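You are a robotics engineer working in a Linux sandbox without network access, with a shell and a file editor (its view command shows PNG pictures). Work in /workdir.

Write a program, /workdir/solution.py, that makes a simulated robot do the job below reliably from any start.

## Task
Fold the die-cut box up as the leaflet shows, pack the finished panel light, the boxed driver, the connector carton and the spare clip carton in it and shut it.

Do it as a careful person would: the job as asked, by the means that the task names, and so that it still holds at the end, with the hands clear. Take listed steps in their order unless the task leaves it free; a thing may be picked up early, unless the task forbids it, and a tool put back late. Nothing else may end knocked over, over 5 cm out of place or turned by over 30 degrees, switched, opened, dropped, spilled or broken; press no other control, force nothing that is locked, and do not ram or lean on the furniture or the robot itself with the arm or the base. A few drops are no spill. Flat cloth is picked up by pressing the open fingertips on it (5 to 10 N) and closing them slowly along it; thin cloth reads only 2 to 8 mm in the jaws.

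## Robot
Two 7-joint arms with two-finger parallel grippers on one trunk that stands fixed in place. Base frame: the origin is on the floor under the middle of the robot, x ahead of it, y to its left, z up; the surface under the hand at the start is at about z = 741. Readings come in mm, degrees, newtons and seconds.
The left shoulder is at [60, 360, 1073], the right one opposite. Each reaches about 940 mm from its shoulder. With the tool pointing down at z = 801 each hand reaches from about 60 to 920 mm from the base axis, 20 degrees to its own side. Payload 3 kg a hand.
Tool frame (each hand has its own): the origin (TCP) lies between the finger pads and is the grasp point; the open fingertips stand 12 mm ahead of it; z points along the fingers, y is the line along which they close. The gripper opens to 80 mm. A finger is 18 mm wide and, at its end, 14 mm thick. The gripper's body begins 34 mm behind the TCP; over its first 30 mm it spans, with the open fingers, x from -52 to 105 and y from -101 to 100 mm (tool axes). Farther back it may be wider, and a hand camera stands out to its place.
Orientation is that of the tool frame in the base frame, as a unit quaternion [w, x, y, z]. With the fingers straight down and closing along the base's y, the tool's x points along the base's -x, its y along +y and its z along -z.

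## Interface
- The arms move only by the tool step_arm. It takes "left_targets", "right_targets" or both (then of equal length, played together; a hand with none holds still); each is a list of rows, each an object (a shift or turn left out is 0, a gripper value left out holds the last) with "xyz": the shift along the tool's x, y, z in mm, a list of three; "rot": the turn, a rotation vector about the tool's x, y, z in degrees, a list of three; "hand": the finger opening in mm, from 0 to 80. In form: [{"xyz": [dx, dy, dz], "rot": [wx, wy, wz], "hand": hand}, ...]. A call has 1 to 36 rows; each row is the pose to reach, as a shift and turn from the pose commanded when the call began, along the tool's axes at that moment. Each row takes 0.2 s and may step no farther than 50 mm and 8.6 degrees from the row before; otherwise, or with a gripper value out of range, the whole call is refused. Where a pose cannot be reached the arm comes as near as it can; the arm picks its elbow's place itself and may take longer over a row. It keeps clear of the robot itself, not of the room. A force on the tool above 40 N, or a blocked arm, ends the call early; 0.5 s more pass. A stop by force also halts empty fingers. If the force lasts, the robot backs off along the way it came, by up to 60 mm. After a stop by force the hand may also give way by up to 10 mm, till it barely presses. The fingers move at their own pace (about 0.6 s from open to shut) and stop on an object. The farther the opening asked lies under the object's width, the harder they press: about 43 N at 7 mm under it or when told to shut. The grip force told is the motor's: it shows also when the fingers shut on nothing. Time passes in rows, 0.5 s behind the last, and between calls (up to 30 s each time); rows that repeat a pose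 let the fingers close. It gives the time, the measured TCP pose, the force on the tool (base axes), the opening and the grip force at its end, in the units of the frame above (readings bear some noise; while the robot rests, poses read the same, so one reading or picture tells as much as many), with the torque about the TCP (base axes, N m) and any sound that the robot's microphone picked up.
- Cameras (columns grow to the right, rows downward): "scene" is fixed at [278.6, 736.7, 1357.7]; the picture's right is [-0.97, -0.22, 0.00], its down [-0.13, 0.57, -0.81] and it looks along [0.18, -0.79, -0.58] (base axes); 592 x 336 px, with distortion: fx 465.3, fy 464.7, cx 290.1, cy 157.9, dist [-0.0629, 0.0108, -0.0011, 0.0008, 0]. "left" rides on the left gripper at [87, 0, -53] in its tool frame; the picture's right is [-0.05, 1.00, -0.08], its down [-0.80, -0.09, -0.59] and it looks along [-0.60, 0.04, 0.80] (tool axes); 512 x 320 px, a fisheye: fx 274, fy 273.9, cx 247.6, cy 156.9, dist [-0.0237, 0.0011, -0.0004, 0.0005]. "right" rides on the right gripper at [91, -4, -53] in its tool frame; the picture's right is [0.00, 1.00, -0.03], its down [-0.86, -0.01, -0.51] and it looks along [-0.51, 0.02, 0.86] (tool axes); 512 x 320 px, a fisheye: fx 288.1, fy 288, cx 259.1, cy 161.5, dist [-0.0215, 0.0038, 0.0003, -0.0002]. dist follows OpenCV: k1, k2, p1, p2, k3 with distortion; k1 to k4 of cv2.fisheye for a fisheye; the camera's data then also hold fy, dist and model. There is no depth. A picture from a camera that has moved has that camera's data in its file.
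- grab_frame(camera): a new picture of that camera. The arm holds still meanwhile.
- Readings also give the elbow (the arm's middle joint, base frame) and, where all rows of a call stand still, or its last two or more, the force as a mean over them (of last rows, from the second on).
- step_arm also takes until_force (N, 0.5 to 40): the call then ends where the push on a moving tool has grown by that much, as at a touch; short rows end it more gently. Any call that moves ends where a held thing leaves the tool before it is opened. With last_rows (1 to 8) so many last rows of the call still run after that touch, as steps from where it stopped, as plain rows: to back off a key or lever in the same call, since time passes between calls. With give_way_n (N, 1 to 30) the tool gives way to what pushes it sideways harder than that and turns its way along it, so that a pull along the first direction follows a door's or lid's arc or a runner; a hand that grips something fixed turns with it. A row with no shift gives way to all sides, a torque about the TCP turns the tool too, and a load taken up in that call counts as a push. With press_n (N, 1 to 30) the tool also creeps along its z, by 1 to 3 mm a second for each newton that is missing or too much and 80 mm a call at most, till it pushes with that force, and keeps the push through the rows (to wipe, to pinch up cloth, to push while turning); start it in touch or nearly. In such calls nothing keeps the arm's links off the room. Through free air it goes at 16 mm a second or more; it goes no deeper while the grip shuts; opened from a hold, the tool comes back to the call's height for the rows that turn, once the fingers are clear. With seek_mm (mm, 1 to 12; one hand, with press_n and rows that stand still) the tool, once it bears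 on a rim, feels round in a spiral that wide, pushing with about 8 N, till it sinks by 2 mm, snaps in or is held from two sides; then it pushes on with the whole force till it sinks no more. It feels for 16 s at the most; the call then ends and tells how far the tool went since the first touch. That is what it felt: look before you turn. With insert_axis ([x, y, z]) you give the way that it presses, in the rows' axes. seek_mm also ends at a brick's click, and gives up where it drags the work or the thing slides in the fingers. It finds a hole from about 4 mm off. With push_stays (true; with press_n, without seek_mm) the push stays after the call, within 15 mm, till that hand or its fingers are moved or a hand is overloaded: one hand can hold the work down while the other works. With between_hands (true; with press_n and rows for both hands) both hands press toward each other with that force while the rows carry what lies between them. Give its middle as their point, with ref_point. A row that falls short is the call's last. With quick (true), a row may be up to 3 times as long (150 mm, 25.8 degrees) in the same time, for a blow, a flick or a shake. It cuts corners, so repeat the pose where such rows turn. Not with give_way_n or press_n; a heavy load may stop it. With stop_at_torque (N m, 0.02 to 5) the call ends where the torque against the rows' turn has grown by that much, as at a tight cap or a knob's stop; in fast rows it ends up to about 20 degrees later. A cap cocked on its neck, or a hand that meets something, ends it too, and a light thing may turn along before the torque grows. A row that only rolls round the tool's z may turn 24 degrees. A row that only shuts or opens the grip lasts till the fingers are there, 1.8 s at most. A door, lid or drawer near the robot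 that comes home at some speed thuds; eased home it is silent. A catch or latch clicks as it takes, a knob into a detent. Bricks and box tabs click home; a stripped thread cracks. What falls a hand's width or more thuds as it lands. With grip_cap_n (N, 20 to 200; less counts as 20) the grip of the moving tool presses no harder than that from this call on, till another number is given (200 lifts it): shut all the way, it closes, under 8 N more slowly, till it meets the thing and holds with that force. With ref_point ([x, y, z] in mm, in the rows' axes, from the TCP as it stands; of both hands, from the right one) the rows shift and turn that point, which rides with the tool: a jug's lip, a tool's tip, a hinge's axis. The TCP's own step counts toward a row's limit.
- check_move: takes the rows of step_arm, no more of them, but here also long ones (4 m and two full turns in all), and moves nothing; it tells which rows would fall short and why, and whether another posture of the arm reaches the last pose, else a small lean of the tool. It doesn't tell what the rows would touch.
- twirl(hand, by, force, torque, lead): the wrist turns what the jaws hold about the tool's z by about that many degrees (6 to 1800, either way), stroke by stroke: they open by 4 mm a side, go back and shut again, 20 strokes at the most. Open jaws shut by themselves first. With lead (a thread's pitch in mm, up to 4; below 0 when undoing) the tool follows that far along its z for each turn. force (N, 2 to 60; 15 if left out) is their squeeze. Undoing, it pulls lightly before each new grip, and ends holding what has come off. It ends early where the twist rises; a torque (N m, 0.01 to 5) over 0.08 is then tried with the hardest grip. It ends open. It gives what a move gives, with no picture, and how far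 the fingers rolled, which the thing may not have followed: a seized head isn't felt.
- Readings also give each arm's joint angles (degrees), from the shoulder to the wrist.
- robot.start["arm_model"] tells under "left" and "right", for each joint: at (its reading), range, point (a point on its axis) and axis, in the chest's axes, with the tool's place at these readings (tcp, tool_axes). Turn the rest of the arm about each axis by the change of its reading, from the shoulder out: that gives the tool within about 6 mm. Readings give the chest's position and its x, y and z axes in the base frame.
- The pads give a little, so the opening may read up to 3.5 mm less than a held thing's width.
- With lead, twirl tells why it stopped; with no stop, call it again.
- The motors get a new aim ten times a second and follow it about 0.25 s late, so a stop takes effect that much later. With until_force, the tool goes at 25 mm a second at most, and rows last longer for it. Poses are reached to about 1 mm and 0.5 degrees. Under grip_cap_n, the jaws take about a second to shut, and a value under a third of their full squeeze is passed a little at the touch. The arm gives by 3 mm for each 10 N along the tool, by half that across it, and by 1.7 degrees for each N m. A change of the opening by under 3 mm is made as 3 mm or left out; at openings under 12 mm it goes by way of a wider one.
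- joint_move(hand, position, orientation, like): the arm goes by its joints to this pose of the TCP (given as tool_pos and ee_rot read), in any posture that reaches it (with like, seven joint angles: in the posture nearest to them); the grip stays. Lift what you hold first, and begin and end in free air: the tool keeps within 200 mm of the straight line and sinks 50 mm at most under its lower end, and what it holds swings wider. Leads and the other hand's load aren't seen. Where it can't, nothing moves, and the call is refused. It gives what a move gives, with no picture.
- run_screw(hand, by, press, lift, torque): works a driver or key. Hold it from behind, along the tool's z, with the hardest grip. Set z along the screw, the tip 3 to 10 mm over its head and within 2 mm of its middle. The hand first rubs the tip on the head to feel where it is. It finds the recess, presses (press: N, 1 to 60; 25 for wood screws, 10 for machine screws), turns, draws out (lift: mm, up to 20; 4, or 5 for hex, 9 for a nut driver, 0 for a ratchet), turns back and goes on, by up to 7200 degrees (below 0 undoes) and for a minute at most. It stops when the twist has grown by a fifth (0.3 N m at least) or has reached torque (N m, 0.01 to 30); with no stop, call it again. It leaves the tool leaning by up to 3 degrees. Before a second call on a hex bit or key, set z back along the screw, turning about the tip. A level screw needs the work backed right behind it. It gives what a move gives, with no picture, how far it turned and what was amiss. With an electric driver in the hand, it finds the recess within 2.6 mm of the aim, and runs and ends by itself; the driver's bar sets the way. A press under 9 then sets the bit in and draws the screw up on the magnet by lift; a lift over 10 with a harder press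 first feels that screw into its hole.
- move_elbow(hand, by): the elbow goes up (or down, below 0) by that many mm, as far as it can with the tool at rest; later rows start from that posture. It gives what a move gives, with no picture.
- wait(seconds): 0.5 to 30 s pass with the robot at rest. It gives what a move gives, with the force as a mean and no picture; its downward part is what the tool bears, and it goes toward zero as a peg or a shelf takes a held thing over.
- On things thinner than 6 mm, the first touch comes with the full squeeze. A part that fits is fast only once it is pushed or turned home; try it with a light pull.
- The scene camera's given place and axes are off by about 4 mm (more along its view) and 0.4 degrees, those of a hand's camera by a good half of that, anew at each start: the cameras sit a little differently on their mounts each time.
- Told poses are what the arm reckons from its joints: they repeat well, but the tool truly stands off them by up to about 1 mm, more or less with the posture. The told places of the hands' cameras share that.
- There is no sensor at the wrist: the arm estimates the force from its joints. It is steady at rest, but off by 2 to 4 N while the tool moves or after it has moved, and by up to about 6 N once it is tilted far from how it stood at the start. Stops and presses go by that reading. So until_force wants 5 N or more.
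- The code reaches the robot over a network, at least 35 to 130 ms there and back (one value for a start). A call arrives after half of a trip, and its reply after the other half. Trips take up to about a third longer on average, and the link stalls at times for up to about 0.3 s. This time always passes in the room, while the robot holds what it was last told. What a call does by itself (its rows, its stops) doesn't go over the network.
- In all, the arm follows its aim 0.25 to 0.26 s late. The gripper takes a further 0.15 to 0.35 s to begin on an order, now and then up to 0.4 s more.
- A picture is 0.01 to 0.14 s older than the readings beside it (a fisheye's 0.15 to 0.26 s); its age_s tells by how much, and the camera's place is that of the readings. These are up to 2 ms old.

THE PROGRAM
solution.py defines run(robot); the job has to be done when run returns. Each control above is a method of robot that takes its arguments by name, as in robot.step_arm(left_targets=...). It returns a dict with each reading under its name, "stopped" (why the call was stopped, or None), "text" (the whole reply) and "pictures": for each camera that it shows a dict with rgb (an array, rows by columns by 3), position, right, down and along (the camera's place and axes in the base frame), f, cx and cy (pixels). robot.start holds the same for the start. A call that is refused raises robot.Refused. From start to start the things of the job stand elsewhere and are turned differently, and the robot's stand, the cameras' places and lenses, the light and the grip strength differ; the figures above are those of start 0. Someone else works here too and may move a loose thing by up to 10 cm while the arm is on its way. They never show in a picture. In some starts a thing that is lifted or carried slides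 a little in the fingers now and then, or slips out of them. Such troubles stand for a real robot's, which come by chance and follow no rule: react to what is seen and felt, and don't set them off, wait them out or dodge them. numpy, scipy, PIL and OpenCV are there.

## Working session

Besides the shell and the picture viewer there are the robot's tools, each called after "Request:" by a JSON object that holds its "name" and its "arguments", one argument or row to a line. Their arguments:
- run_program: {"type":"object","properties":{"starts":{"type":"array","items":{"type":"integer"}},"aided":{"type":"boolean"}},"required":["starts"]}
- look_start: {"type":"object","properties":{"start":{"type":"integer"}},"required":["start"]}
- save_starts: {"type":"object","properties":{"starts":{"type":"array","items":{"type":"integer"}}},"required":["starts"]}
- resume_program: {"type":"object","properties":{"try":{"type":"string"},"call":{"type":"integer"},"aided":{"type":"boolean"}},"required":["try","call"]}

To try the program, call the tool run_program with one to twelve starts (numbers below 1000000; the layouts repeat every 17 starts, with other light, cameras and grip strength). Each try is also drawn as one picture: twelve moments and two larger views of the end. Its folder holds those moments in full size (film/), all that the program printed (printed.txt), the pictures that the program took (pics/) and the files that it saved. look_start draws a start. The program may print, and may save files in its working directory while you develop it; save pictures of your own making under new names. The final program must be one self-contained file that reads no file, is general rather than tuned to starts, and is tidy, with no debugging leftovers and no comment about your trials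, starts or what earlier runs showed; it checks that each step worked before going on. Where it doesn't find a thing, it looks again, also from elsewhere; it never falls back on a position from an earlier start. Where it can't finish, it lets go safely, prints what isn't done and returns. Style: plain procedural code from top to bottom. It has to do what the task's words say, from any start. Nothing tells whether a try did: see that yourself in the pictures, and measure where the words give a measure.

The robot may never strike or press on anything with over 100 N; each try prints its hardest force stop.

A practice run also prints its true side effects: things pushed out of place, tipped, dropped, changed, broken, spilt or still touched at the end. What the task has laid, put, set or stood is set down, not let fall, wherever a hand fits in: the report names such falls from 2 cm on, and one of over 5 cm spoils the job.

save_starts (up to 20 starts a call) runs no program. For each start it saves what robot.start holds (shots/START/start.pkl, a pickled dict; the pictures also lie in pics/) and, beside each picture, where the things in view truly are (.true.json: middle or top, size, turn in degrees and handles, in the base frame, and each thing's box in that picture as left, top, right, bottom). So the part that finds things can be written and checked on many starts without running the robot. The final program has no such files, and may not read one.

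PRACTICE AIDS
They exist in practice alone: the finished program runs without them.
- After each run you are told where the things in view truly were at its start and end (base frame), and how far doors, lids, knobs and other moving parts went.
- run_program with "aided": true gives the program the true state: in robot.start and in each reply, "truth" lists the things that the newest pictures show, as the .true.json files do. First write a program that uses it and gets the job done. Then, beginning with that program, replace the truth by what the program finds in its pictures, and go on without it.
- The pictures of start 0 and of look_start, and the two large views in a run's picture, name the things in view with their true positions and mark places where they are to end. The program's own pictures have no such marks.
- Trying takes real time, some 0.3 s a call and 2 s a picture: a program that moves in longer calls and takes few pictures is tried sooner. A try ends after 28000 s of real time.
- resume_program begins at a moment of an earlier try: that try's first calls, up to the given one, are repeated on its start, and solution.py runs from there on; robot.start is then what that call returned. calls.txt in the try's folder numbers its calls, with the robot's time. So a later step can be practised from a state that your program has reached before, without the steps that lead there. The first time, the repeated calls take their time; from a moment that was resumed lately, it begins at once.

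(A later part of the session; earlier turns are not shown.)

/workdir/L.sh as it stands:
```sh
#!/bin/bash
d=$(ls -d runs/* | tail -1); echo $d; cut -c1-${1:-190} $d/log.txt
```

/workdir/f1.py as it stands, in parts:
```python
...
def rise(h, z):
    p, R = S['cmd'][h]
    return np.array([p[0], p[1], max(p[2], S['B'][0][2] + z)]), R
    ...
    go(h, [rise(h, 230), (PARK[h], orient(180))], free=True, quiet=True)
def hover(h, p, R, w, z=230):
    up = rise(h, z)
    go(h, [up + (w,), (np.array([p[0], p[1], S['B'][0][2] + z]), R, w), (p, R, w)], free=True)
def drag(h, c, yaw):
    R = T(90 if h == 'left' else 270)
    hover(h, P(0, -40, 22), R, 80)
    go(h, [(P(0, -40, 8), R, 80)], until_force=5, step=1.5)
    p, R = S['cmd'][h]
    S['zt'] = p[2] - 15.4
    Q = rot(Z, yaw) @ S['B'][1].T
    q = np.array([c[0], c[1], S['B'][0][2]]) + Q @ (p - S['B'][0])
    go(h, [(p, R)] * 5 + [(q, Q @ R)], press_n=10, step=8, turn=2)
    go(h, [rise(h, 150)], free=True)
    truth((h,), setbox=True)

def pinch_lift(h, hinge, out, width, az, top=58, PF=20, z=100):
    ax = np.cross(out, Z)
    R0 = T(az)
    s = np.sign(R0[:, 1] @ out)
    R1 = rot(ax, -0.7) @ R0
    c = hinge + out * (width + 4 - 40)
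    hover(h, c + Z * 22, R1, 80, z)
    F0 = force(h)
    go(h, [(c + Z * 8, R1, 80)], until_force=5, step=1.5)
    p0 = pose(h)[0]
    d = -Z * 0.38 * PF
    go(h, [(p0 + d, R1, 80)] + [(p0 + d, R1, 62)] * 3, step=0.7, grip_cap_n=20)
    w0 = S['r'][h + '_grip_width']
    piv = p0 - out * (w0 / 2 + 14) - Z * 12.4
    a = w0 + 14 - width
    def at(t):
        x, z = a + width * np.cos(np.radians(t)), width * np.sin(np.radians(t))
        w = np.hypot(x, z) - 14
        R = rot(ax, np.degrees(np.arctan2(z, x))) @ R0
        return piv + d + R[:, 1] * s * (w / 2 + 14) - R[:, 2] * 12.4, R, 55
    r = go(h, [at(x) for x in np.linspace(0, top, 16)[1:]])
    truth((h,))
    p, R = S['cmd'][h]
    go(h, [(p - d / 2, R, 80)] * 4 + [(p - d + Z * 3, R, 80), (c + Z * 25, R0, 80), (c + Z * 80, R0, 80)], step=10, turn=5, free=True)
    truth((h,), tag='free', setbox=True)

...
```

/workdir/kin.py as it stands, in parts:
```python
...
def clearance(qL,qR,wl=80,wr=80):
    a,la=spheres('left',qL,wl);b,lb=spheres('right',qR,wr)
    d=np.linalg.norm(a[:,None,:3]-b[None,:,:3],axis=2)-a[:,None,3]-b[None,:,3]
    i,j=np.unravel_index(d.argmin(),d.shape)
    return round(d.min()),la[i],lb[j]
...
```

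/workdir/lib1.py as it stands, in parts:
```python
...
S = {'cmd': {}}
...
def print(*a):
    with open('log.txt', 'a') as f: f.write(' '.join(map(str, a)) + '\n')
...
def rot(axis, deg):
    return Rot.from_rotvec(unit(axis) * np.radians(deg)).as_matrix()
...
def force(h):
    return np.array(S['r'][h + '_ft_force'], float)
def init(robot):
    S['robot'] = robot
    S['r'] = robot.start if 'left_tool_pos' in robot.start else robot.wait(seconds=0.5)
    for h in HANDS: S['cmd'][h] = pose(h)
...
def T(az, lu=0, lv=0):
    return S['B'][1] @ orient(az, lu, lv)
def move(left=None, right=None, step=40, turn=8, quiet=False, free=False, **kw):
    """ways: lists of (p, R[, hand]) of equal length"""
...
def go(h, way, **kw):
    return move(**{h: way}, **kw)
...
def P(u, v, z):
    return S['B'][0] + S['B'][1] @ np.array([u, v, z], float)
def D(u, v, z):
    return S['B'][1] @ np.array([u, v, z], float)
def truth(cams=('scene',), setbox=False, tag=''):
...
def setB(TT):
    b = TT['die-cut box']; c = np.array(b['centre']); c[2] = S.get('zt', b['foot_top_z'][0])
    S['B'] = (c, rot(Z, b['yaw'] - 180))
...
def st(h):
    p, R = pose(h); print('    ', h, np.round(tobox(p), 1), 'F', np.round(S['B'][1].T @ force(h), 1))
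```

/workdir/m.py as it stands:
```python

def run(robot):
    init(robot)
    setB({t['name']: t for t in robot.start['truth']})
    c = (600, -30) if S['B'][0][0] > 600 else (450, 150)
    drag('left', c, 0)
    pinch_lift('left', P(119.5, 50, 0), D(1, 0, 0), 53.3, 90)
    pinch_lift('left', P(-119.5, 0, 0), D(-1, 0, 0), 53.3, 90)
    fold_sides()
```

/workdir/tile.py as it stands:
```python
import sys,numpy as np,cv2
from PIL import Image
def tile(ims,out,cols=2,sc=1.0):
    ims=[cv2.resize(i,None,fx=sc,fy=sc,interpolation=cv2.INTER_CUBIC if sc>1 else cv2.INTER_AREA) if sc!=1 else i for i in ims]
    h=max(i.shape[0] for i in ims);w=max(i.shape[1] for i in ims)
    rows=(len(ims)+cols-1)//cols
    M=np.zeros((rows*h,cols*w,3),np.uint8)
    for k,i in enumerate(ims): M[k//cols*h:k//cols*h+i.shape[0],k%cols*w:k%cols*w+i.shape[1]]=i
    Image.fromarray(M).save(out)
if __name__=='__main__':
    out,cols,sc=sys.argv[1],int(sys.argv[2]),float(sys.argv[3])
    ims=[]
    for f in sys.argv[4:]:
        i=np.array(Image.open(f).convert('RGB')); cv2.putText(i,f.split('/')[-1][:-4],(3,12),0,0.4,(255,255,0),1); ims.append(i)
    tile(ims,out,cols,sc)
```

```bash
cd /workdir
python3 - <<'EOF'
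s=open('/workdir/f1.py').read()
i=s.index('def pinch_lift')
s=s[:i]+'''def pinch_lift(h, hinge, out, width, az, top=58, PF=22, z=100):
    ax = np.cross(out, Z)
    R0 = T(az)
    s = np.sign(R0[:, 1] @ out)
    c = hinge + out * (width + 4 - 40)
    hover(h, c + Z * 22, R0, 80, z)
    go(h, [(c + Z * 8, R0, 80)], until_force=5, step=1.5)
    p0, R1 = S['cmd'][h]
    go(h, [(p0, R1, 80)] * 12, press_n=PF)
    S['cmd'][h] = p0, R1
    go(h, [(p0, R1, 64)], grip_cap_n=20)
    w0 = S['r'][h + '_grip_width']
    piv = p0 - out * (w0 / 2 + 14) - Z * 12.4
    a = w0 + 14 - width
    def at(t):
        x, z = a + width * np.cos(np.radians(t)), width * np.sin(np.radians(t))
        w = np.hypot(x, z) - 14
        R = rot(ax, np.degrees(np.arctan2(z, x))) @ R0
        return piv + R[:, 1] * s * (w / 2 + 14) - R[:, 2] * 12.4, R, 55
    r = go(h, [at(x) for x in np.linspace(0, top, 16)[1:]])
    truth((h,))
    p, R = S['cmd'][h]
    go(h, [(p + Z * 3, R, 80)] * 3 + [(p + Z * 15, R, 80), (c + Z * 40, R0, 80), (c + Z * 90, R0, 80)], step=10, turn=5, free=True)
    truth((h,), tag='free', setbox=True)

def side_pose(s, v, t):
    c, n = np.cos(np.radians(t)), np.sin(np.radians(t))
    r = 53.3 if t < 90 else 39
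    d = r * c + 1.5 * n
    z = max(1.5 + r * n - 1.5 * c - (14.3 if t < 90 else 0), 4)
    R = T(0 if s > 0 else 180, 0, 18 * s)
    return P(s * (119.5 + d), v, z) - R @ [-9, -14 * np.sign(R[2, 1]), 12.4], R, 0

def fold_sides():
    V = 0
    for h, s in (('left', 1), ('right', -1)):
        p, R, w = side_pose(s, V, 15)
        hover(h, p + D(s * 4, 0, 0), R, w, 120)
    last = 15
    for top in (60, 90, 115, 135, 140, 145):
        ts = np.linspace(last, top, int(abs(top - last) / 5) + 1)
        r = move(left=[side_pose(1, V, t) for t in ts], right=[side_pose(-1, V, t) for t in ts])
        truth(('left', 'right'), tag='held')
        last = top
        if r['stopped']: break
        if top > 130:
            ts = np.linspace(top, 65, 10); last = 65
            move(left=[side_pose(1, V, t) for t in ts], right=[side_pose(-1, V, t) for t in ts], quiet=True)
            truth(('left', 'right'), tag='free')
'''
s=s.replace("[(p, R)] * 5 + [(q, Q @ R)], press_n=10","[(p, R)] * 8 + [(q, Q @ R)], press_n=12")
open('/workdir/f1.py','w').write(s)
EOF
cat lib1.py f1.py m.py > solution.py
```

```text
(no output)
```

Request:
{"name": "run_program", "arguments": {
  "starts": [14],
  "aided": true
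}}

```text
start 14: the program ran to its end; ended at 85 s after 50 calls; force stops 0; side effects: none; picture: runs/019_start14/film.png
truly, at the start (base frame, mm): die-cut box middle [679.0, -60.0, 748.0], turned 178.0 degrees; finished panel light middle [672.0, 352.0, 835.0], turned 1.0 degrees; die-cut box inside top [679.0, -62.0, 750.0], turned 178.0 degrees; boxed driver middle [908.0, -394.0, 758.0], turned -175.0 degrees; connector carton middle [882.0, -334.0, 757.0], turned 29.0 degrees; spare clip carton middle [660.0, -492.0, 757.0], turned 32.0 degrees; die-cut box right front ear middle [538.0, 68.0, 748.0], turned to -0.0 degrees (shut 90.0, open 0.0); die-cut box right side middle [533.0, -55.0, 748.0], turned to 0.0 degrees (shut 90.0, open 0.0); die-cut box right lid wing middle [535.0, -302.0, 748.0], turned to 0.0 degrees (shut 90.0, open 0.0); die-cut box front wall middle [683.0, 64.0, 748.0], turned to -0.0 degrees (shut 90.0, open 0.0); die-cut box wall top middle [685.0, 94.0, 748.0], turned to -0.0 degrees (shut 90.0, open 0.0); die-cut box inner wall middle [686.0, 123.0, 748.0], turned to -0.0 degrees (shut 90.0, open 0.0); spring clip middle [599.0, 345.0, 835.0], turned to -0.0 degrees (shut 0.0, open 140.0); die-cut box lid flap middle [667.0, -418.0, 748.0], turned to 0.0 degrees (shut 90.0, open 0.0); die-cut box right back ear middle [529.0, -179.0, 748.0], turned to 0.0 degrees (shut 90.0, open 0.0); die-cut box lid middle [671.0, -303.0, 748.0], turned to 0.0 degrees (shut 90.0, open 0.0)
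truly, at the end (base frame, mm): die-cut box middle [624.0, -38.0, 748.0], turned 175.0 degrees; finished panel light middle [672.0, 352.0, 835.0], turned 1.0 degrees; die-cut box inside top [623.0, -40.0, 750.0], turned 175.0 degrees; boxed driver middle [908.0, -394.0, 758.0], turned -175.0 degrees; connector carton middle [882.0, -334.0, 757.0], turned 29.0 degrees; spare clip carton middle [660.0, -492.0, 757.0], turned 32.0 degrees; die-cut box right side middle [478.0, -25.0, 752.0], turned to 8.1 degrees (shut 90.0, open 0.0); die-cut box left side middle [769.0, -51.0, 748.0], turned to 0.3 degrees (shut 90.0, open 0.0); die-cut box right front ear middle [489.0, 98.0, 752.0], turned to -0.0 degrees (shut 90.0, open 0.0); die-cut box left back ear middle [758.0, -174.0, 748.0], turned to 0.1 degrees (shut 90.0, open 0.0); die-cut box right back ear middle [467.0, -148.0, 752.0], turned to 0.1 degrees (shut 90.0, open 0.0); die-cut box left front ear middle [780.0, 72.0, 748.0], turned to -0.0 degrees (shut 90.0, open 0.0); die-cut box back wall middle [613.0, -162.0, 748.0], turned to -0.0 degrees (shut 90.0, open 0.0); die-cut box front wall middle [635.0, 86.0, 748.0], turned to 0.1 degrees (shut 90.0, open 0.0); die-cut box wall top middle [637.0, 115.0, 748.0], turned to -0.0 degrees (shut 90.0, open 0.0); box leaflet middle [993.0, 4.0, 879.0], turned -86.0 degrees
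truly, parts that move: die-cut box right front ear turns from 90 (shut) to 0 (open) degrees: -0 at the start, -0 to -0 on the way, -0 at the end; die-cut box right side turns from 90 (shut) to 0 (open) degrees: 0 at the start, 0 to 8.1 on the way, 8.1 at the end; die-cut box right lid wing turns from 90 (shut) to 0 (open) degrees: 0 at the start, 0 to 0 on the way, 0 at the end; die-cut box front wall turns from 90 (shut) to 0 (open) degrees: -0 at the start, -0 to 0.1 on the way, 0.1 at the end; die-cut box wall top turns from 90 (shut) to 0 (open) degrees: -0 at the start, -0 to -0 on the way, -0 at the end; die-cut box inner wall turns from 90 (shut) to 0 (open) degrees: -0 at the start, -0 to -0 on the way, -0 at the end; spring clip turns from 0 (shut) to 140 (open) degrees: -0 at the start, -0 to -0 on the way, -0 at the end; die-cut box lid flap turns from 90 (shut) to 0 (open) degrees: 0 at the start, 0 to 0 on the way, 0 at the end
```

```bash
cd /workdir && ./L.sh 200
```

```text
runs/019_start14
#1 4s l [-0.4, -40.5, 22.3] e [-0.4, -0.5, 0.3] 0.2 F [1, -1, 2] w 80.1 0 q 29 65 12 60 -13 55 -49 
#2 7s l [-0.6, -40.1, 14.9] e [-0.6, -0.1, 6.9] 0.1 F [-1, -1, 1] w 80.1 0 q 29 66 12 59 -13 54 -49 touch
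#3 11s l [-75.9, -13.5, 14.8] e [3.3, -0.5, -0.1] 0.2 F [3, -3, 11] w 79.4 0 q 27 51 12 89 -14 40 -43 
#4 13s l [-78.6, -12.7, 143.2] e [-2.7, 0.8, -6.8] 0.2 F [0, 0, 0] w 80.1 0 q 25 37 15 93 -12 51 -44 
#5 TRUTH   [([616.0, -38.0, 748.0], 175.0, 0)]
#6 15s l [136.8, 49.9, 21.6] e [-0.0, -0.1, -0.4] 0.3 F [0, -2, 1] w 80.1 0 q 21 71 12 50 -13 60 -63 
#7 17s l [136.8, 49.8, 15.4] e [-0.0, -0.2, 7.4] 0.1 F [0, -1, 0] w 80.1 0 q 21 71 12 50 -13 59 -63 touch
#8 20s l [137.3, 49.9, 14.2] e [0.5, 0.0, -1.2] 1.1 F [-4, 1, 22] w 80.1 0 q 21 73 12 47 -13 61 -63 
#9 26s l [138.8, 49.3, 14.6] e [2.1, -0.5, -0.8] 0.7 F [-1, 1, 24] w 68.2 15 q 21 73 12 46 -13 61 -63 
#10 29s l [118.5, 48.6, 35.9] e [3.5, -1.2, -3.8] 0.5 F [7, -2, 19] w 52.6 0 q 45 57 -23 90 -32 0 -24 
#11 TRUTH   [([620.0, -39.0, 748.0], 175.0, 0)]
#12 34s l [136.7, 50.1, 74.5] e [-0.1, 0.1, -15.5] 0.2 F [-1, 0, 0] w 79.4 0 q 19 64 13 54 -13 62 -62 
#13 TRUTH free  [([606.0, -37.0, 748.0], 175.0, 0)]
#14 36s l [-137.2, -0.2, 21.1] e [-0.4, -0.2, -0.9] 0.2 F [0, -2, 2] w 79.4 0 q 26 34 14 122 -20 25 -37 
#15 38s l [-136.6, -0.5, 15.0] e [0.2, -0.5, 7.0] 0.2 F [0, -1, 0] w 79.4 0 q 27 35 14 121 -20 24 -37 touch
#16 41s l [-135.9, -0.5, 13.6] e [0.7, -0.0, -1.4] 1.6 F [-8, 3, 20] w 78.5 0 q 28 35 12 122 -21 22 -35 
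#17 47s l [-134.6, -1.0, 13.7] e [2.0, -0.5, -1.3] 1.7 F [-3, 3, 23] w 76.1 17 q 28 35 12 122 -21 22 -35 
#18 50s l [-115.4, -1.4, 35.1] e [0.3, -0.9, -4.3] 0.4 F [-9, 2, 18] w 55.4 0 q 14 50 26 92 -2 70 -56 
#19 TRUTH  rSi=8 [([611.0, -38.0, 748.0], 175.0, 0)]
#20 54s l [-136.6, 0.4, 79.4] e [0.2, 0.4, -10.6] 0.3 F [-1, 1, 1] w 80.1 0 q 22 27 19 123 -17 31 -40 
#21 TRUTH free rSi=8 [([621.0, -38.0, 748.0], 175.0, 0)]
#22 58s l [155.7, -9.6, 119.0] e [-28.6, -0.1, 98.9] 7.3 F [1, 1, 0] w 0.0 20 q 18 79 34 26 -19 71 -148 
   TEXT ['left hand out of reach, approached as far as the arm can: row 14 (row 14: the arm is stretched; short by 28.0 mm and 8.0 degrees)']
#23 63s r [-183.9, 9.5, 20.5] e [0.4, 0.0, 0.4] 0.2 F [-2, 0, -1] w 0.0 27 q 19 31 24 137 31 1 12 
#24 64s l [155.6, -8.7, 116.0] e [-0.8, 0.8, 67.3] 7.4 F [2, 0, 1] w 0.0 20 q 19 80 33 23 -18 72 -149 
#24 64s r [-182.7, 10.1, 20.5] e [-26.2, 0.6, -28.2] 0.3 F [-2, 0, -1] w 0.0 28 q 19 31 23 137 31 1 12 
   TEXT ['left hand out of reach, approached as far as the arm can: row 1 (row 1: the arm is stretched; short by 30.0 mm and 2.0 degrees)']
#26 TRUTH held rSi=8 [([621.0, -38.0, 748.0], 175.0, 0)]
#27 65s l [154.7, -8.8, 70.7] e [24.7, 0.7, 14.1] 2.5 F [1, 1, -1] w 0.0 20 q 18 83 33 25 -17 67 -155 
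#27 65s r [-156.8, 8.8, 48.7] e [-26.8, -0.7, -7.9] 0.3 F [-2, 0, -1] w 0.0 26 q 19 27 21 135 29 6 13 
   TEXT ['left hand out of reach, approached as far as the arm can: row 2 (row 2: the arm is stretched; short by 23.0 mm and 2.0 degrees)']
#29 TRUTH held rSi=8 [([624.0, -38.0, 748.0], 175.0, 0)]
#30 67s l [113.5, -8.9, 53.8] e [0.1, 0.5, 0.2] 0.3 F [0, 1, 2] w 0.0 20 q 7 68 35 62 -21 49 -150 
#30 67s r [-113.3, 9.1, 53.5] e [0.1, -0.4, -0.1] 0.3 F [-3, 0, 1] w 0.0 27 q 19 29 17 129 26 12 14 
#32 TRUTH held rSi=8 [([624.0, -38.0, 748.0], 175.0, 0)]
#33 68s l [101.7, -9.3, 46.9] e [-0.3, 0.2, 0.6] 0.3 F [0, 1, 1] w 0.0 20 q 6 67 35 67 -22 46 -149 
#33 68s r [-102.0, 9.7, 46.2] e [-0.1, 0.3, -0.1] 0.3 F [-2, 0, 2] w 0.0 27 q 19 31 16 127 25 12 13 
#35 TRUTH held rSi=8 [([624.0, -38.0, 748.0], 175.0, 0)]
#38 TRUTH free rSi=8 [([624.0, -38.0, 748.0], 175.0, 0)]
#39 75s l [99.6, -9.4, 44.0] e [0.0, 0.1, 0.2] 0.3 F [0, -2, 0] w 0.0 20 q 6 67 36 68 -22 45 -149 
#39 75s r [-99.8, 9.3, 44.5] e [-0.2, -0.1, 0.7] 0.3 F [0, -1, 1] w 0.0 27 q 19 31 16 127 25 12 13 
#41 TRUTH held rSi=8 [([624.0, -38.0, 748.0], 175.0, 0)]
#44 TRUTH free rSi=8 [([624.0, -38.0, 748.0], 175.0, 0)]
#45 82s l [98.1, -8.9, 41.9] e [0.7, 0.6, 0.7] 0.4 F [1, 0, -1] w 0.0 20 q 7 66 33 68 -19 45 -151 
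#45 82s r [-97.4, 9.1, 40.7] e [0.0, -0.3, -0.5] 0.3 F [-1, -1, 1] w 0.0 27 q 19 32 16 126 25 12 13 
#47 TRUTH held rSi=8 [([624.0, -38.0, 748.0], 175.0, 0)]
#50 TRUTH free rSi=8 [([624.0, -38.0, 748.0], 175.0, 0)]
```

```bash
cd /workdir && python3 - <<'EOF'
from tile import *
import glob
fs=sorted(glob.glob('runs/017_start0/pics/*left.png'))[1:5]
ims=[np.clip(np.array(Image.open(f).convert('RGB'))[190:310,110:230].astype(float)*2.2,0,255).astype(np.uint8) for f in fs]
tile(ims,'v/a.png',4,3.5)
EOF
```

```text
(no output)
```

View /workdir/v/a.png

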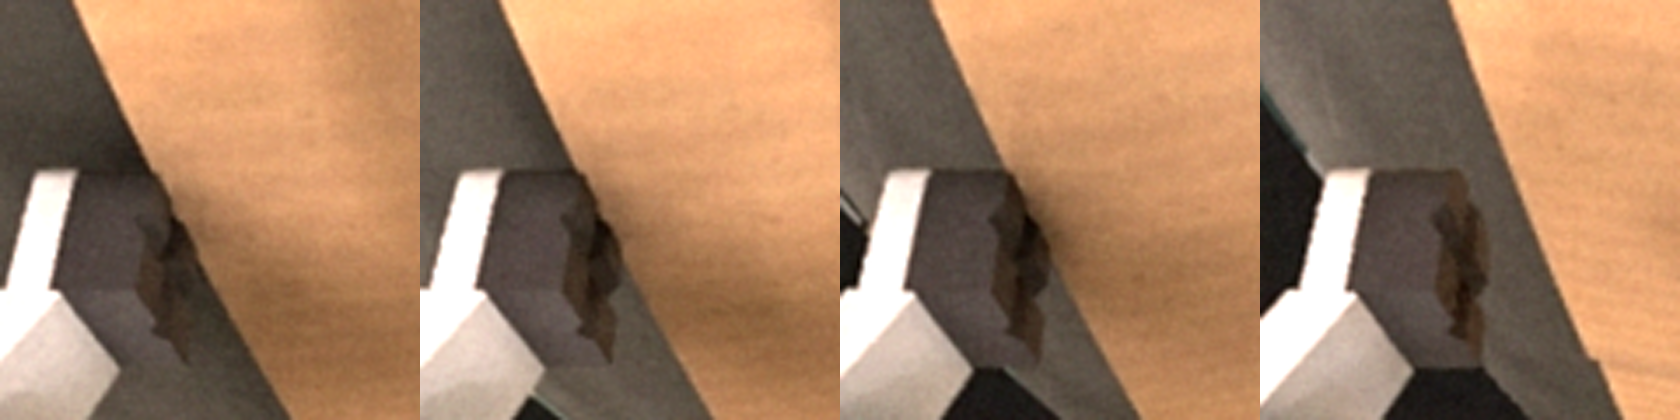

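```bash
cd /workdir && python3 - <<'EOF'
s=open('/workdir/f1.py').read()
i=s.index('def pinch_lift'); j=s.index('def side_pose')
s=s[:i]+'''def pinch_lift(h, hinge, out, width, az, top=58, PF=22, z=100, tilt=1.3, cap=20):
    hinge, out = P(*hinge, 0), D(*out, 0)
    ax = np.cross(out, Z)
    R0 = T(az)
    s = np.sign(R0[:, 1] @ out)
    c = hinge + out * (width + 4 - 40)
    R1 = rot(ax, -tilt) @ R0
    hover(h, c + Z * 22, R1, 80, z, quiet=True)
    go(h, [(c + Z * 8, R1, 80)], until_force=5, step=1.5, quiet=True)
    p0, R1 = S['cmd'][h]
    go(h, [(p0, R1, 80)] * 12, press_n=PF)
    print('  tq', S['r'][h + '_torque'])
    S['cmd'][h] = p0, R1
    go(h, [(p0, R1, 60)], grip_cap_n=cap)
    w0 = S['r'][h + '_grip_width']
    piv = p0 - out * (w0 / 2 + 14) - Z * 12.4
    a = w0 + 14 - width
    def at(t, g):
        x, z = a + width * np.cos(np.radians(t)), width * np.sin(np.radians(t))
        w = np.hypot(x, z) - 14
        R = rot(ax, np.degrees(np.arctan2(z, x))) @ R0
        return piv + R[:, 1] * s * (w / 2 + 14) - R[:, 2] * 12.4, R, g
    r = go(h, [at(x, 50) for x in np.linspace(0, top, 16)[1:]])
    held = r[h + '_grasp_force'] > 8
    truth((h,))
    go(h, [at(x, 80) for x in np.linspace(top, 0, 10)[1:]] + [(c + Z * 110, R0, 80)], step=20, free=True, quiet=True)
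    truth((h, 'scene'), tag='free', setbox=True)
    return held

'''+s[j:]
s=s.replace("def hover(h, p, R, w, z=230):","def hover(h, p, R, w, z=230, **kw):").replace("(p, R, w)], free=True)","(p, R, w)], free=True, **kw)")
open('/workdir/f1.py','w').write(s)
EOF
cat > m.py <<'EOF'

def run(robot):
    init(robot)
    setB({t['name']: t for t in robot.start['truth']})
    c = (590, 0) if S['B'][0][0] > 600 else (450, 150)
    for i in range(2): drag('left', c, 0)
    for hinge, out in (((119.5, 50), (1, 0)), ((-119.5, 0), (-1, 0))):
        for i in range(3):
            if pinch_lift('left', hinge, out, 53.3, 90): break
    fold_sides()
EOF
cat lib1.py f1.py m.py > solution.py
```

```text
(no output)
```

Request:
{"name": "run_program", "arguments": {
  "starts": [14],
  "aided": true
}}

```text
start 14: the program ran to its end; ended at 140 s after 71 calls; force stops 2, the hardest at 40 N; side effects: pz box on the floor; pz box left dust is still touched; picture: runs/020_start14/film.png
truly, at the start (base frame, mm): die-cut box middle [679.0, -60.0, 748.0], turned 178.0 degrees; finished panel light middle [672.0, 352.0, 835.0], turned 1.0 degrees; die-cut box inside top [679.0, -62.0, 750.0], turned 178.0 degrees; boxed driver middle [908.0, -394.0, 758.0], turned -175.0 degrees; connector carton middle [882.0, -334.0, 757.0], turned 29.0 degrees; spare clip carton middle [660.0, -492.0, 757.0], turned 32.0 degrees; die-cut box right front ear middle [538.0, 68.0, 748.0], turned to -0.0 degrees (shut 90.0, open 0.0); die-cut box right side middle [533.0, -55.0, 748.0], turned to 0.0 degrees (shut 90.0, open 0.0); die-cut box right lid wing middle [535.0, -302.0, 748.0], turned to 0.0 degrees (shut 90.0, open 0.0); die-cut box front wall middle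 [683.0, 64.0, 748.0], turned to -0.0 degrees (shut 90.0, open 0.0); die-cut box wall top middle [685.0, 94.0, 748.0], turned to -0.0 degrees (shut 90.0, open 0.0); die-cut box inner wall middle [686.0, 123.0, 748.0], turned to -0.0 degrees (shut 90.0, open 0.0); spring clip middle [599.0, 345.0, 835.0], turned to -0.0 degrees (shut 0.0, open 140.0); die-cut box lid flap middle [667.0, -418.0, 748.0], turned to 0.0 degrees (shut 90.0, open 0.0); die-cut box right back ear middle [529.0, -179.0, 748.0], turned to 0.0 degrees (shut 90.0, open 0.0); die-cut box lid middle [671.0, -303.0, 748.0], turned to 0.0 degrees (shut 90.0, open 0.0)
truly, at the end (base frame, mm): die-cut box middle [153.0, 411.0, 46.0], turned 5.0 degrees; finished panel light middle [672.0, 352.0, 835.0], turned 1.0 degrees; die-cut box inside top [153.0, 409.0, 45.0], turned 5.0 degrees; boxed driver middle [908.0, -394.0, 758.0], turned -175.0 degrees; connector carton middle [882.0, -334.0, 757.0], turned 29.0 degrees; spare clip carton middle [660.0, -492.0, 757.0], turned 32.0 degrees; spring clip middle [599.0, 345.0, 835.0], turned to -0.0 degrees (shut 0.0, open 140.0)
truly, parts that move: die-cut box right front ear turns from 90 (shut) to 0 (open) degrees: -0 at the start, -0 to 0.1 on the way, -0 at the end; die-cut box right side turns from 90 (shut) to 0 (open) degrees: 0 at the start, 0 to 0 on the way, -0 at the end; die-cut box right lid wing turns from 90 (shut) to 0 (open) degrees: 0 at the start, 0 to 0 on the way, 0 at the end; die-cut box front wall turns from 90 (shut) to 0 (open) degrees: -0 at the start, -0 to 0.2 on the way, 0 at the end; die-cut box wall top turns from 90 (shut) to 0 (open) degrees: -0 at the start, -0.1 to -0 on the way, -0 at the end; die-cut box inner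 wall turns from 90 (shut) to 0 (open) degrees: -0 at the start, -0 to -0 on the way, 0 at the end; spring clip turns from 0 (shut) to 140 (open) degrees: -0 at the start, -0 to -0 on the way, -0 at the end; die-cut box lid flap turns from 90 (shut) to 0 (open) degrees: 0 at the start, 0 to 0 on the way, 0 at the end
```

```bash
cd /workdir && ./L.sh 200
```

```text
runs/020_start14
#1 4s l [-0.4, -40.5, 22.3] e [-0.4, -0.5, 0.3] 0.2 F [1, -1, 2] w 80.1 0 q 29 65 12 60 -13 55 -49 
#2 7s l [-0.6, -40.1, 14.9] e [-0.6, -0.1, 6.9] 0.1 F [-1, -1, 1] w 80.1 0 q 29 66 12 59 -13 54 -49 touch
#3 12s l [-86.9, 15.6, 14.8] e [3.3, -1.1, -0.1] 0.6 F [4, -2, 12] w 79.6 0 q 25 47 12 97 -15 36 -44 
#4 13s l [-89.7, 16.5, 142.9] e [-2.8, 0.9, -7.1] 0.8 F [1, 1, 0] w 80.1 0 q 22 33 16 100 -11 48 -45 
#5 TRUTH   [([604.0, -12.0, 748.0], 171.0, 0)]
#6 16s l [1.3, -40.3, 22.9] e [1.3, -0.3, 0.9] 0.5 F [1, 0, 0] w 80.1 0 q 24 48 14 94 -17 38 -51 
#7 18s l [0.8, -39.8, 15.6] e [0.8, 0.2, 7.6] 0.4 F [0, 0, 1] w 80.1 0 q 24 49 14 94 -17 38 -51 touch
#8 21s l [-6.9, -31.8, 15.2] e [1.8, -2.3, -0.4] 0.4 F [2, -3, 12] w 79.4 0 q 25 47 12 96 -15 37 -43 
#9 22s l [-9.3, -29.8, 143.1] e [-2.4, 1.9, -6.9] 0.4 F [1, -1, 1] w 80.1 0 q 22 33 16 100 -12 48 -45 
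#10 TRUTH   [([599.0, -9.0, 748.0], 171.0, 0)]
#13 29s l [136.9, 49.8, 13.6] e [0.1, 0.0, -0.5] 0.3 F [-7, 2, 21] w 80.1 0 q 18 66 13 60 -14 56 -67 
  tq [0.25, 0.31, -0.04]
#14 32s l [139.3, 49.6, 14.0] e [2.5, -0.2, -0.1] 0.3 F [4, -1, 22] w 62.0 8 q 18 67 13 59 -14 56 -66 
#15 34s l [132.5, 49.4, 27.2] e [18.2, -0.4, -11.0] 22.3 F [0, -3, 1] w 49.9 0 q 22 54 4 85 -23 22 -53 STOP in row 9 (left hand): the force on the tool passed its limit at 40 N (the readings
#16 TRUTH  lSi=8 [([591.0, -9.0, 748.0], 172.0, 0)]
#19 TRUTH free lSi=8 [([576.0, -6.0, 748.0], 172.0, 0)]
#22 45s l [137.5, 50.1, 13.8] e [0.5, -0.2, -0.4] 0.1 F [-12, 5, 23] w 79.9 0 q 16 61 14 70 -15 51 -63 
  tq [0.11, 0.46, 0.02]
#23 47s l [140.7, 49.4, 14.2] e [3.8, -1.0, 0.0] 0.4 F [3, -1, 17] w 62.9 9 q 16 61 14 70 -15 51 -63 
#24 49s l [136.6, 49.8, 25.4] e [22.1, -0.6, -12.9] 27.7 F [-2, 0, 3] w 63.1 0 q 19 53 9 87 -22 28 -54 STOP in row 7 (left hand): the force on the tool passed its limit at 40 N (the readings
#25 TRUTH  lSi=9 [([571.0, -8.0, 748.0], 173.0, 0)]
#28 TRUTH free lSi=9 [([558.0, -5.0, 748.0], 173.0, 0)]
#31 60s l [136.7, 49.8, 13.6] e [0.1, -0.1, -0.5] 0.4 F [-9, 3, 22] w 80.1 0 q 14 57 16 78 -17 48 -60 
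  tq [0.14, 0.57, 0.1]
#32 62s l [140.3, 49.5, 13.8] e [3.7, -0.5, -0.3] 0.5 F [1, 1, 20] w 61.8 6 q 15 58 16 77 -17 48 -61 
#33 66s l [117.3, 49.2, 36.9] e [3.2, -0.8, -1.3] 1.0 F [9, -2, 18] w 49.7 0 q 59 56 -39 107 -35 -14 -14 
#34 TRUTH  lSi=24 [([551.0, -6.0, 748.0], 173.0, 0)]
#37 TRUTH free lSi=24 [([540.0, -4.0, 748.0], 174.0, 0)]
#40 77s l [-138.7, -2.4, -11.1] e [-2.0, -1.8, -29.5] 2.2 F [-12, 2, 19] w 79.2 0 q 30 32 10 134 -35 12 -21 
  tq [0.0, -1.2, 0.11]
#41 78s l [-136.9, -2.0, -13.2] e [-0.3, -1.4, -31.6] 1.6 F [-6, 1, 13] w 59.6 0 q 29 33 10 134 -35 13 -22 
#42 82s l [-111.4, 0.4, 42.1] e [2.4, 0.9, -0.3] 0.6 F [-9, 6, 19] w 49.7 0 q 4 47 35 104 -3 72 -54 
#43 TRUTH  BaWa=-27 Li=-8 [([399.0, 69.0, 745.0], 137.0, 2)]
   TEXT ['heard: thud']
#46 TRUTH free  [([149.0, 409.0, 57.0], 4.0, 165)]
   TEXT ['left hand out of reach, approached as far as the arm can: row 21 (row 21: joint 4 at its end (1 is at the shoulder); short by 14.0 mm and 6.0 degrees)']
#51 112s l [-136.2, 0.9, -37.6] e [0.6, 0.9, -45.6] 0.6 F [0, 0, 2] w 79.9 0 q -96 -60 127 164 117 52 13 
  tq [0.03, -0.02, 0.06]
#52 114s l [-136.2, 0.9, -37.5] e [0.6, 0.9, -45.5] 0.6 F [0, 0, 2] w 59.8 0 q -96 -60 127 164 117 52 13 
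#53 118s l [-128.5, -0.0, 23.0] e [-14.5, -0.0, -9.1] 20.3 F [-1, 0, 2] w 49.7 0 q -133 -12 130 171 159 23 -65 
   TEXT ["left hand out of reach, approached as far as the arm can: row 11 (row 11: the arm would meet the robot's body; short by 4.0 mm and 5.0 degrees)"]
#54 TRUTH   [([152.0, 410.0, 46.0], 5.0, 169)]
   TEXT ["left hand out of reach, approached as far as the arm can: row 1 (row 1: the arm would meet the robot's body; short by 7.0 mm and 8.0 degrees)"]
#57 TRUTH free  [([152.0, 410.0, 46.0], 5.0, 169)]
   TEXT ["left hand out of reach, approached as far as the arm can: row 1 (row 1: the arm would meet the robot's body; short by 38.0 mm and 0.0 degrees)"]
#60 126s l [-135.4, -0.4, -44.7] e [1.4, -0.4, -52.7] 0.4 F [-1, 0, 0] w 79.9 0 q -132 -38 146 159 118 23 -5 
  tq [-0.05, 0.01, 0.13]
#61 128s l [-135.5, -0.4, -44.8] e [1.3, -0.4, -52.8] 0.4 F [0, 0, 0] w 59.8 0 q -132 -38 146 159 118 23 -5 
#62 131s l [-128.3, -0.0, 23.2] e [-14.3, -0.0, -8.9] 20.5 F [1, 1, 1] w 49.9 0 q -128 -14 127 170 158 23 -61 
   TEXT ["left hand out of reach, approached as far as the arm can: row 11 (row 11: the arm would meet the robot's body; short by 5.0 mm and 6.0 degrees)"]
#63 TRUTH   [([152.0, 411.0, 46.0], 5.0, 169)]
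   TEXT ["left hand out of reach, approached as far as the arm can: row 1 (row 1: the arm would meet the robot's body; short by 6.0 mm and 8.0 degrees)"]
#66 TRUTH free  [([152.0, 411.0, 46.0], 5.0, 169)]
#67 134s l [-128.2, 1.1, 23.2] e [-312.6, 10.6, 3.1] 96.9 F [1, 1, 1] w 55.0 0 q -128 -14 127 170 158 23 -61 
   TEXT ["left hand out of reach, approached as far as the arm can: row 1 (row 1: the arm would meet the robot's body; short by 32.0 mm and 0.0 degrees)"]
#68 139s r [-199.4, 167.5, 157.2] e [-15.0, 158.0, 137.1] 36.7 F [-1, 3, 1] w 0.0 24 q 45 47 29 75 -28 77 -69 
   TEXT ['right hand out of reach, approached as far as the arm can: row 21 (row 21: the arm would meet the other arm; short by 26.0 mm and 6.0 degrees)']
#69 140s l [-128.1, 0.6, 23.1] e [-284.6, 10.1, -25.6] 96.9 F [0, 1, 2] w 0.0 22 q -128 -14 127 170 158 23 -60 STOP in row 2 (left hand): the arm was blocked (arm near the robot's body); the command
#69 140s r [-198.9, 167.2, 156.8] e [-42.4, 157.7, 108.1] 36.7 F [-1, 1, 0] w 0.0 24 q 45 47 29 75 -28 76 -69 STOP in row 2 (left hand): the arm was blocked (arm near the robot's body); the command
   TEXT ["left hand out of reach, approached as far as the arm can: row 1 (row 1: the arm would meet the robot's body; short by 18.0 mm and 6.0 degrees)"]
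#71 TRUTH held  [([153.0, 411.0, 46.0], 5.0, 169)]
```

```bash
cd /workdir
cat > f2.py <<'EOF'

def hold(h, u, v, R, F=27, w=80):
    low = max(-(R @ [x, y, 12.4])[2] for x in (-9, 9) for y in (-w / 2 - 14, w / 2 + 14))
    hover(h, P(u, v, low + 9), R, w, 150, quiet=True)
    go(h, [(P(u, v, low - 4), R, w)], until_force=5, step=1.5, quiet=True)
    go(h, [S['cmd'][h]] * 12, press_n=F, push_stays=True)

def edge_lift(h, hinge, out, width, R, corner, w, N=16, tops=(10, 20, 40, 60)):
    hinge, out = P(*hinge, 0), D(*out, 0)
    off = -R @ corner
    c = hinge + out * (width + 5) + off
    hover(h, c + Z * 6, R, w, 120, quiet=True)
    go(h, [(c - Z * 6, R, w)], until_force=5, step=1.5)
    p0 = S['cmd'][h][0]
    F0 = force(h)
    dz = (p0 - c)[2]
    go(h, [(p0 - out * 12, R, w)], until_force=6, step=1)
    p1 = S['cmd'][h][0]
    d = 0.25 * N
    for i in range(3):
        go(h, [(p1 - out * d, R, w)], step=0.7)
        e = N - (force(h) - F0) @ out
        if e < 2: break
        d += 0.35 * e
    at = lambda t: (p1 - out * (d + width * (1 - np.cos(np.radians(t)))) + Z * width * np.sin(np.radians(t)), R, w)
    last = 0
    for t in tops:
        go(h, [at(x) for x in np.linspace(last, t, 6)[1:]])
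        truth((h,))
        last = t
EOF
cat > m.py <<'EOF'

def run(robot):
    init(robot)
    setB({t['name']: t for t in robot.start['truth']})
    hold('left', 50, 30, T(0))
    edge_lift('right', (-119.5, -20), (-1, 0), 53.3, T(180, 1), np.array([-9, 0, 12.4]), 0)
EOF
cat lib1.py f1.py f2.py m.py > solution.py
```

```text
(no output)
```

Request:
{"name": "run_program", "arguments": {
  "starts": [12],
  "aided": true
}}

```text
start 12: the program ran to its end; ended at 32 s after 17 calls; force stops 1, the hardest at 40 N; side effects: pz box is still touched; picture: runs/021_start12/film.png
truly, at the start (base frame, mm): die-cut box middle [546.0, 13.0, 733.0], turned 170.0 degrees; finished panel light middle [522.0, 382.0, 820.0], turned 4.0 degrees; die-cut box inside top [545.0, 11.0, 734.0], turned 170.0 degrees; boxed driver middle [453.0, -428.0, 742.0], turned -17.0 degrees; connector carton middle [631.0, -510.0, 741.0], turned -179.0 degrees; spare clip carton middle [709.0, -329.0, 741.0], turned -95.0 degrees; die-cut box right side middle [402.0, 37.0, 733.0], turned to 0.0 degrees (shut 90.0, open 0.0); die-cut box right front ear middle [423.0, 159.0, 733.0], turned to 0.0 degrees (shut 90.0, open 0.0); die-cut box front wall middle [567.0, 135.0, 733.0], turned to -0.0 degrees (shut 90.0, open 0.0); die-cut box wall top middle [572.0, 165.0, 733.0], turned to -0.0 degrees (shut 90.0, open 0.0); die-cut box inner wall middle [577.0, 194.0, 733.0], turned to -0.0 degrees (shut 90.0, open 0.0); die-cut box right back ear middle [381.0, -85.0, 733.0], turned to 0.0 degrees (shut 90.0, open 0.0); die-cut box back wall middle [525.0, -110.0, 733.0], turned to -0.0 degrees (shut 90.0, open 0.0); die-cut box lid middle [505.0, -227.0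, 733.0], turned to 0.0 degrees (shut 90.0, open 0.0); die-cut box lid flap middle [486.0, -340.0, 733.0], turned to 0.0 degrees (shut 90.0, open 0.0); spring clip middle [450.0, 371.0, 819.0], turned to -0.0 degrees (shut 0.0, open 140.0)
truly, at the end (base frame, mm): die-cut box middle [564.0, 8.0, 733.0], turned 170.0 degrees; finished panel light middle [522.0, 382.0, 820.0], turned 4.0 degrees; die-cut box inside top [563.0, 7.0, 734.0], turned 170.0 degrees; boxed driver middle [453.0, -428.0, 742.0], turned -17.0 degrees; connector carton middle [631.0, -510.0, 741.0], turned -179.0 degrees; spare clip carton middle [709.0, -329.0, 741.0], turned -95.0 degrees; die-cut box right side middle [420.0, 33.0, 733.0], turned to 0.3 degrees (shut 90.0, open 0.0); die-cut box front wall middle [584.0, 131.0, 733.0], turned to 0.0 degrees (shut 90.0, open 0.0); die-cut box right back ear middle [399.0, -89.0, 733.0], turned to 0.0 degrees (shut 90.0, open 0.0); die-cut box left side middle [708.0, -16.0, 733.0], turned to 0.0 degrees (shut 90.0, open 0.0); die-cut box wall top middle [589.0, 160.0, 733.0], turned to 0.0 degrees (shut 90.0, open 0.0); die-cut box left front ear middle [728.0, 106.0, 733.0], turned to 0.0 degrees (shut 90.0, open 0.0); die-cut box right front ear middle [440.0, 154.0, 733.0], turned to 0.0 degrees (shut 90.0, open 0.0); die-cut box inner wall middle [594.0, 189.0, 733.0], turned to 0.0 degrees (shut 90.0, open 0.0); die-cut box back wall middle [543.0, -114.0, 733.0], turned to -0.0 degrees (shut 90.0, open 0.0); die-cut box left back ear middle [687.0, -138.0, 733.0], turned to 0.0 degrees (shut 90.0, open 0.0)
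truly, parts that move: die-cut box right side turns from 90 (shut) to 0 (open) degrees: 0 at the start, 0 to 0.3 on the way, 0.3 at the end; die-cut box right front ear turns from 90 (shut) to 0 (open) degrees: 0 at the start, 0 to 0 on the way, 0 at the end; die-cut box front wall turns from 90 (shut) to 0 (open) degrees: -0 at the start, -0 to -0 on the way, 0 at the end; die-cut box wall top turns from 90 (shut) to 0 (open) degrees: -0 at the start, -0 to -0 on the way, 0 at the end; die-cut box inner wall turns from 90 (shut) to 0 (open) degrees: -0 at the start, -0 to -0 on the way, 0 at the end; die-cut box right back ear turns from 90 (shut) to 0 (open) degrees: 0 at the start, 0 to 0 on the way, 0 at the end; die-cut box back wall turns from 90 (shut) to 0 (open) degrees: -0 at the start, -0 to -0 on the way, -0 at the end; die-cut box lid turns from 90 (shut) to 0 (open) degrees: 0 at the start, 0 to 0 on the way, 0 at the end
```

```bash
cd /workdir && ./L.sh 200
```

```text
runs/021_start12
#3 11s l [50.5, 29.1, 15.2] e [0.2, -0.3, -0.2] 0.2 F [-10, 2, 27] w 79.9 0 q 15 45 15 105 -21 31 -145 
#5 18s r [-187.6, -20.0, 12.8] e [-1.0, 0.0, 6.2] 0.2 F [-1, -2, 1] w 0.0 21 q 32 31 15 134 -26 16 80 touch
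#6 20s r [-180.1, -20.1, 13.2] e [-4.5, -0.1, 0.4] 0.1 F [-2, -1, -1] w 0.0 21 q 31 32 15 134 -25 17 79 touch
#7 22s r [-179.2, -19.5, 13.0] e [-3.2, 0.6, -0.2] 0.4 F [-9, -4, 3] w 0.0 21 q 31 32 15 134 -25 17 79 
#8 24s r [-177.6, -19.9, 13.0] e [-4.3, 0.1, -0.2] 0.4 F [-1, -2, 0] w 0.0 21 q 31 32 15 134 -25 16 78 STOP in row 4 (left hand): the force on the tool passed its limit at 40 N (the readings
#9 27s r [-167.2, -20.4, 13.0] e [0.5, -0.4, -0.2] 0.1 F [-4, -2, -1] w 0.0 22 q 30 32 15 133 -25 17 78 
#10 30s r [-162.4, -19.8, 18.7] e [-0.2, 0.3, -3.8] 0.1 F [-1, -2, -1] w 0.0 21 q 58 30 -6 133 15 16 48 
#11 TRUTH   [([564.0, 8.0, 733.0], 170.0, 0)]
#12 31s r [-162.4, -19.8, 18.7] e [-2.6, 0.3, -12.7] 0.1 F [-1, -2, -1] w 0.0 21 q 58 30 -6 133 15 16 48 
   TEXT ['right hand out of reach, approached as far as the arm can: row 2 (row 2: the arm would meet the other arm; short by 4.0 mm and 0.0 degrees)']
#13 TRUTH   [([564.0, 8.0, 733.0], 170.0, 0)]
#14 31s r [-162.4, -19.8, 18.7] e [-11.9, 0.3, -28.8] 0.1 F [-1, -2, -1] w 0.0 21 q 58 30 -6 133 15 16 48 
   TEXT ['right hand out of reach, approached as far as the arm can: row 1 (row 1: the arm would meet the other arm; short by 4.0 mm and 0.0 degrees)']
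#15 TRUTH   [([564.0, 8.0, 733.0], 170.0, 0)]
#16 32s r [-162.4, -19.8, 18.7] e [-26.0, 0.3, -40.7] 0.1 F [-1, -2, -1] w 0.0 21 q 58 30 -6 133 15 16 48 
   TEXT ['right hand out of reach, approached as far as the arm can: row 1 (row 1: the arm would meet the other arm; short by 35.0 mm and 0.0 degrees)']
#17 TRUTH   [([564.0, 8.0, 733.0], 170.0, 0)]
```

```bash
cd /workdir && cat > m.py <<'EOF'

def run(robot):
    init(robot)
    setB({t['name']: t for t in robot.start['truth']})
    hold('left', 40, 40, T(0, 0, 15), F=20, w=0)
    for (u, v, z) in ((40, -260, 3), (40, -430, 0)):
        R = T(180)
        hover('right', P(u, v, z + 18), R, 0, 150, quiet=True)
        st('right')
        go('right', [(P(u, v, z + 6), R, 0)], until_force=5, step=1.5)
        go('right', [S['cmd']['right']] * 10, press_n=15)
        for dv in (20, -30, 30):
            p, R = S['cmd']['right']
            go('right', [(p + D(0, dv, 0), R)], press_n=15, step=1.5)
        go('right', [rise('right', 100)], free=True, quiet=True)
        truth(('right',), setbox=True)
    edge_lift('right', (-119.5, -10), (-1, 0), 53.3, T(180, 1), np.array([-9, 0, 12.4]), 0, N=12)
EOF
cat lib1.py f1.py f2.py m.py > solution.py
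```

```text
(no output)
```

Request:
{"name": "run_program", "arguments": {
  "starts": [12],
  "aided": true
}}

```text
start 12: the program ran to its end; ended at 72 s after 33 calls; force stops 0; side effects: pz box is still touched; picture: runs/022_start12/film.png
truly, at the start (base frame, mm): die-cut box middle [546.0, 13.0, 733.0], turned 170.0 degrees; finished panel light middle [522.0, 382.0, 820.0], turned 4.0 degrees; die-cut box inside top [545.0, 11.0, 734.0], turned 170.0 degrees; boxed driver middle [453.0, -428.0, 742.0], turned -17.0 degrees; connector carton middle [631.0, -510.0, 741.0], turned -179.0 degrees; spare clip carton middle [709.0, -329.0, 741.0], turned -95.0 degrees; die-cut box right side middle [402.0, 37.0, 733.0], turned to 0.0 degrees (shut 90.0, open 0.0); die-cut box right front ear middle [423.0, 159.0, 733.0], turned to 0.0 degrees (shut 90.0, open 0.0); die-cut box front wall middle [567.0, 135.0, 733.0], turned to -0.0 degrees (shut 90.0, open 0.0); die-cut box wall top middle [572.0, 165.0, 733.0], turned to -0.0 degrees (shut 90.0, open 0.0); die-cut box inner wall middle [577.0, 194.0, 733.0], turned to -0.0 degrees (shut 90.0, open 0.0); die-cut box right back ear middle [381.0, -85.0, 733.0], turned to 0.0 degrees (shut 90.0, open 0.0); die-cut box back wall middle [525.0, -110.0, 733.0], turned to -0.0 degrees (shut 90.0, open 0.0); die-cut box lid middle [505.0, -227.0, 733.0], turned to 0.0 degrees (shut 90.0, open 0.0); die-cut box lid flap middle [486.0, -340.0, 733.0], turned to 0.0 degrees (shut 90.0, open 0.0); spring clip middle [450.0, 371.0, 819.0], turned to -0.0 degrees (shut 0.0, open 140.0)
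truly, at the end (base frame, mm): die-cut box middle [549.0, 10.0, 733.0], turned 171.0 degrees; finished panel light middle [522.0, 382.0, 820.0], turned 4.0 degrees; die-cut box inside top [549.0, 8.0, 734.0], turned 171.0 degrees; boxed driver middle [453.0, -428.0, 742.0], turned -17.0 degrees; connector carton middle [631.0, -510.0, 741.0], turned -179.0 degrees; spare clip carton middle [709.0, -329.0, 741.0], turned -95.0 degrees; die-cut box right side middle [405.0, 34.0, 733.0], turned to 0.7 degrees (shut 90.0, open 0.0); die-cut box front wall middle [570.0, 132.0, 733.0], turned to 0.0 degrees (shut 90.0, open 0.0); die-cut box left side middle [694.0, -14.0, 733.0], turned to 0.0 degrees (shut 90.0, open 0.0); die-cut box wall top middle [575.0, 162.0, 733.0], turned to -0.0 degrees (shut 90.0, open 0.0); die-cut box right back ear middle [385.0, -88.0, 733.0], turned to 0.0 degrees (shut 90.0, open 0.0); die-cut box left front ear middle [714.0, 108.0, 733.0], turned to 0.0 degrees (shut 90.0, open 0.0); die-cut box right front ear middle [426.0, 155.0, 733.0], turned to 0.0 degrees (shut 90.0, open 0.0); die-cut box inner wall middle [580.0, 191.0, 733.0], turned to -0.0 degrees (shut 90.0, open 0.0); die-cut box back wall middle [529.0, -113.0, 733.0], turned to 0.0 degrees (shut 90.0, open 0.0); die-cut box left back ear middle [673.0, -136.0, 733.0], turned to 0.0 degrees (shut 90.0, open 0.0)
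truly, parts that move: die-cut box right side turns from 90 (shut) to 0 (open) degrees: 0 at the start, 0 to 0.7 on the way, 0.7 at the end; die-cut box right front ear turns from 90 (shut) to 0 (open) degrees: 0 at the start, 0 to 0 on the way, 0 at the end; die-cut box front wall turns from 90 (shut) to 0 (open) degrees: -0 at the start, -0 to -0 on the way, 0 at the end; die-cut box wall top turns from 90 (shut) to 0 (open) degrees: -0 at the start, -0 to -0 on the way, -0 at the end; die-cut box inner wall turns from 90 (shut) to 0 (open) degrees: -0 at the start, -0 to -0 on the way, -0 at the end; die-cut box right back ear turns from 90 (shut) to 0 (open) degrees: 0 at the start, 0 to 0 on the way, 0 at the end; die-cut box back wall turns from 90 (shut) to 0 (open) degrees: -0 at the start, -0 to -0 on the way, 0 at the end; die-cut box lid turns from 90 (shut) to 0 (open) degrees: 0 at the start, 0 to 0 on the way, -0 at the end
```

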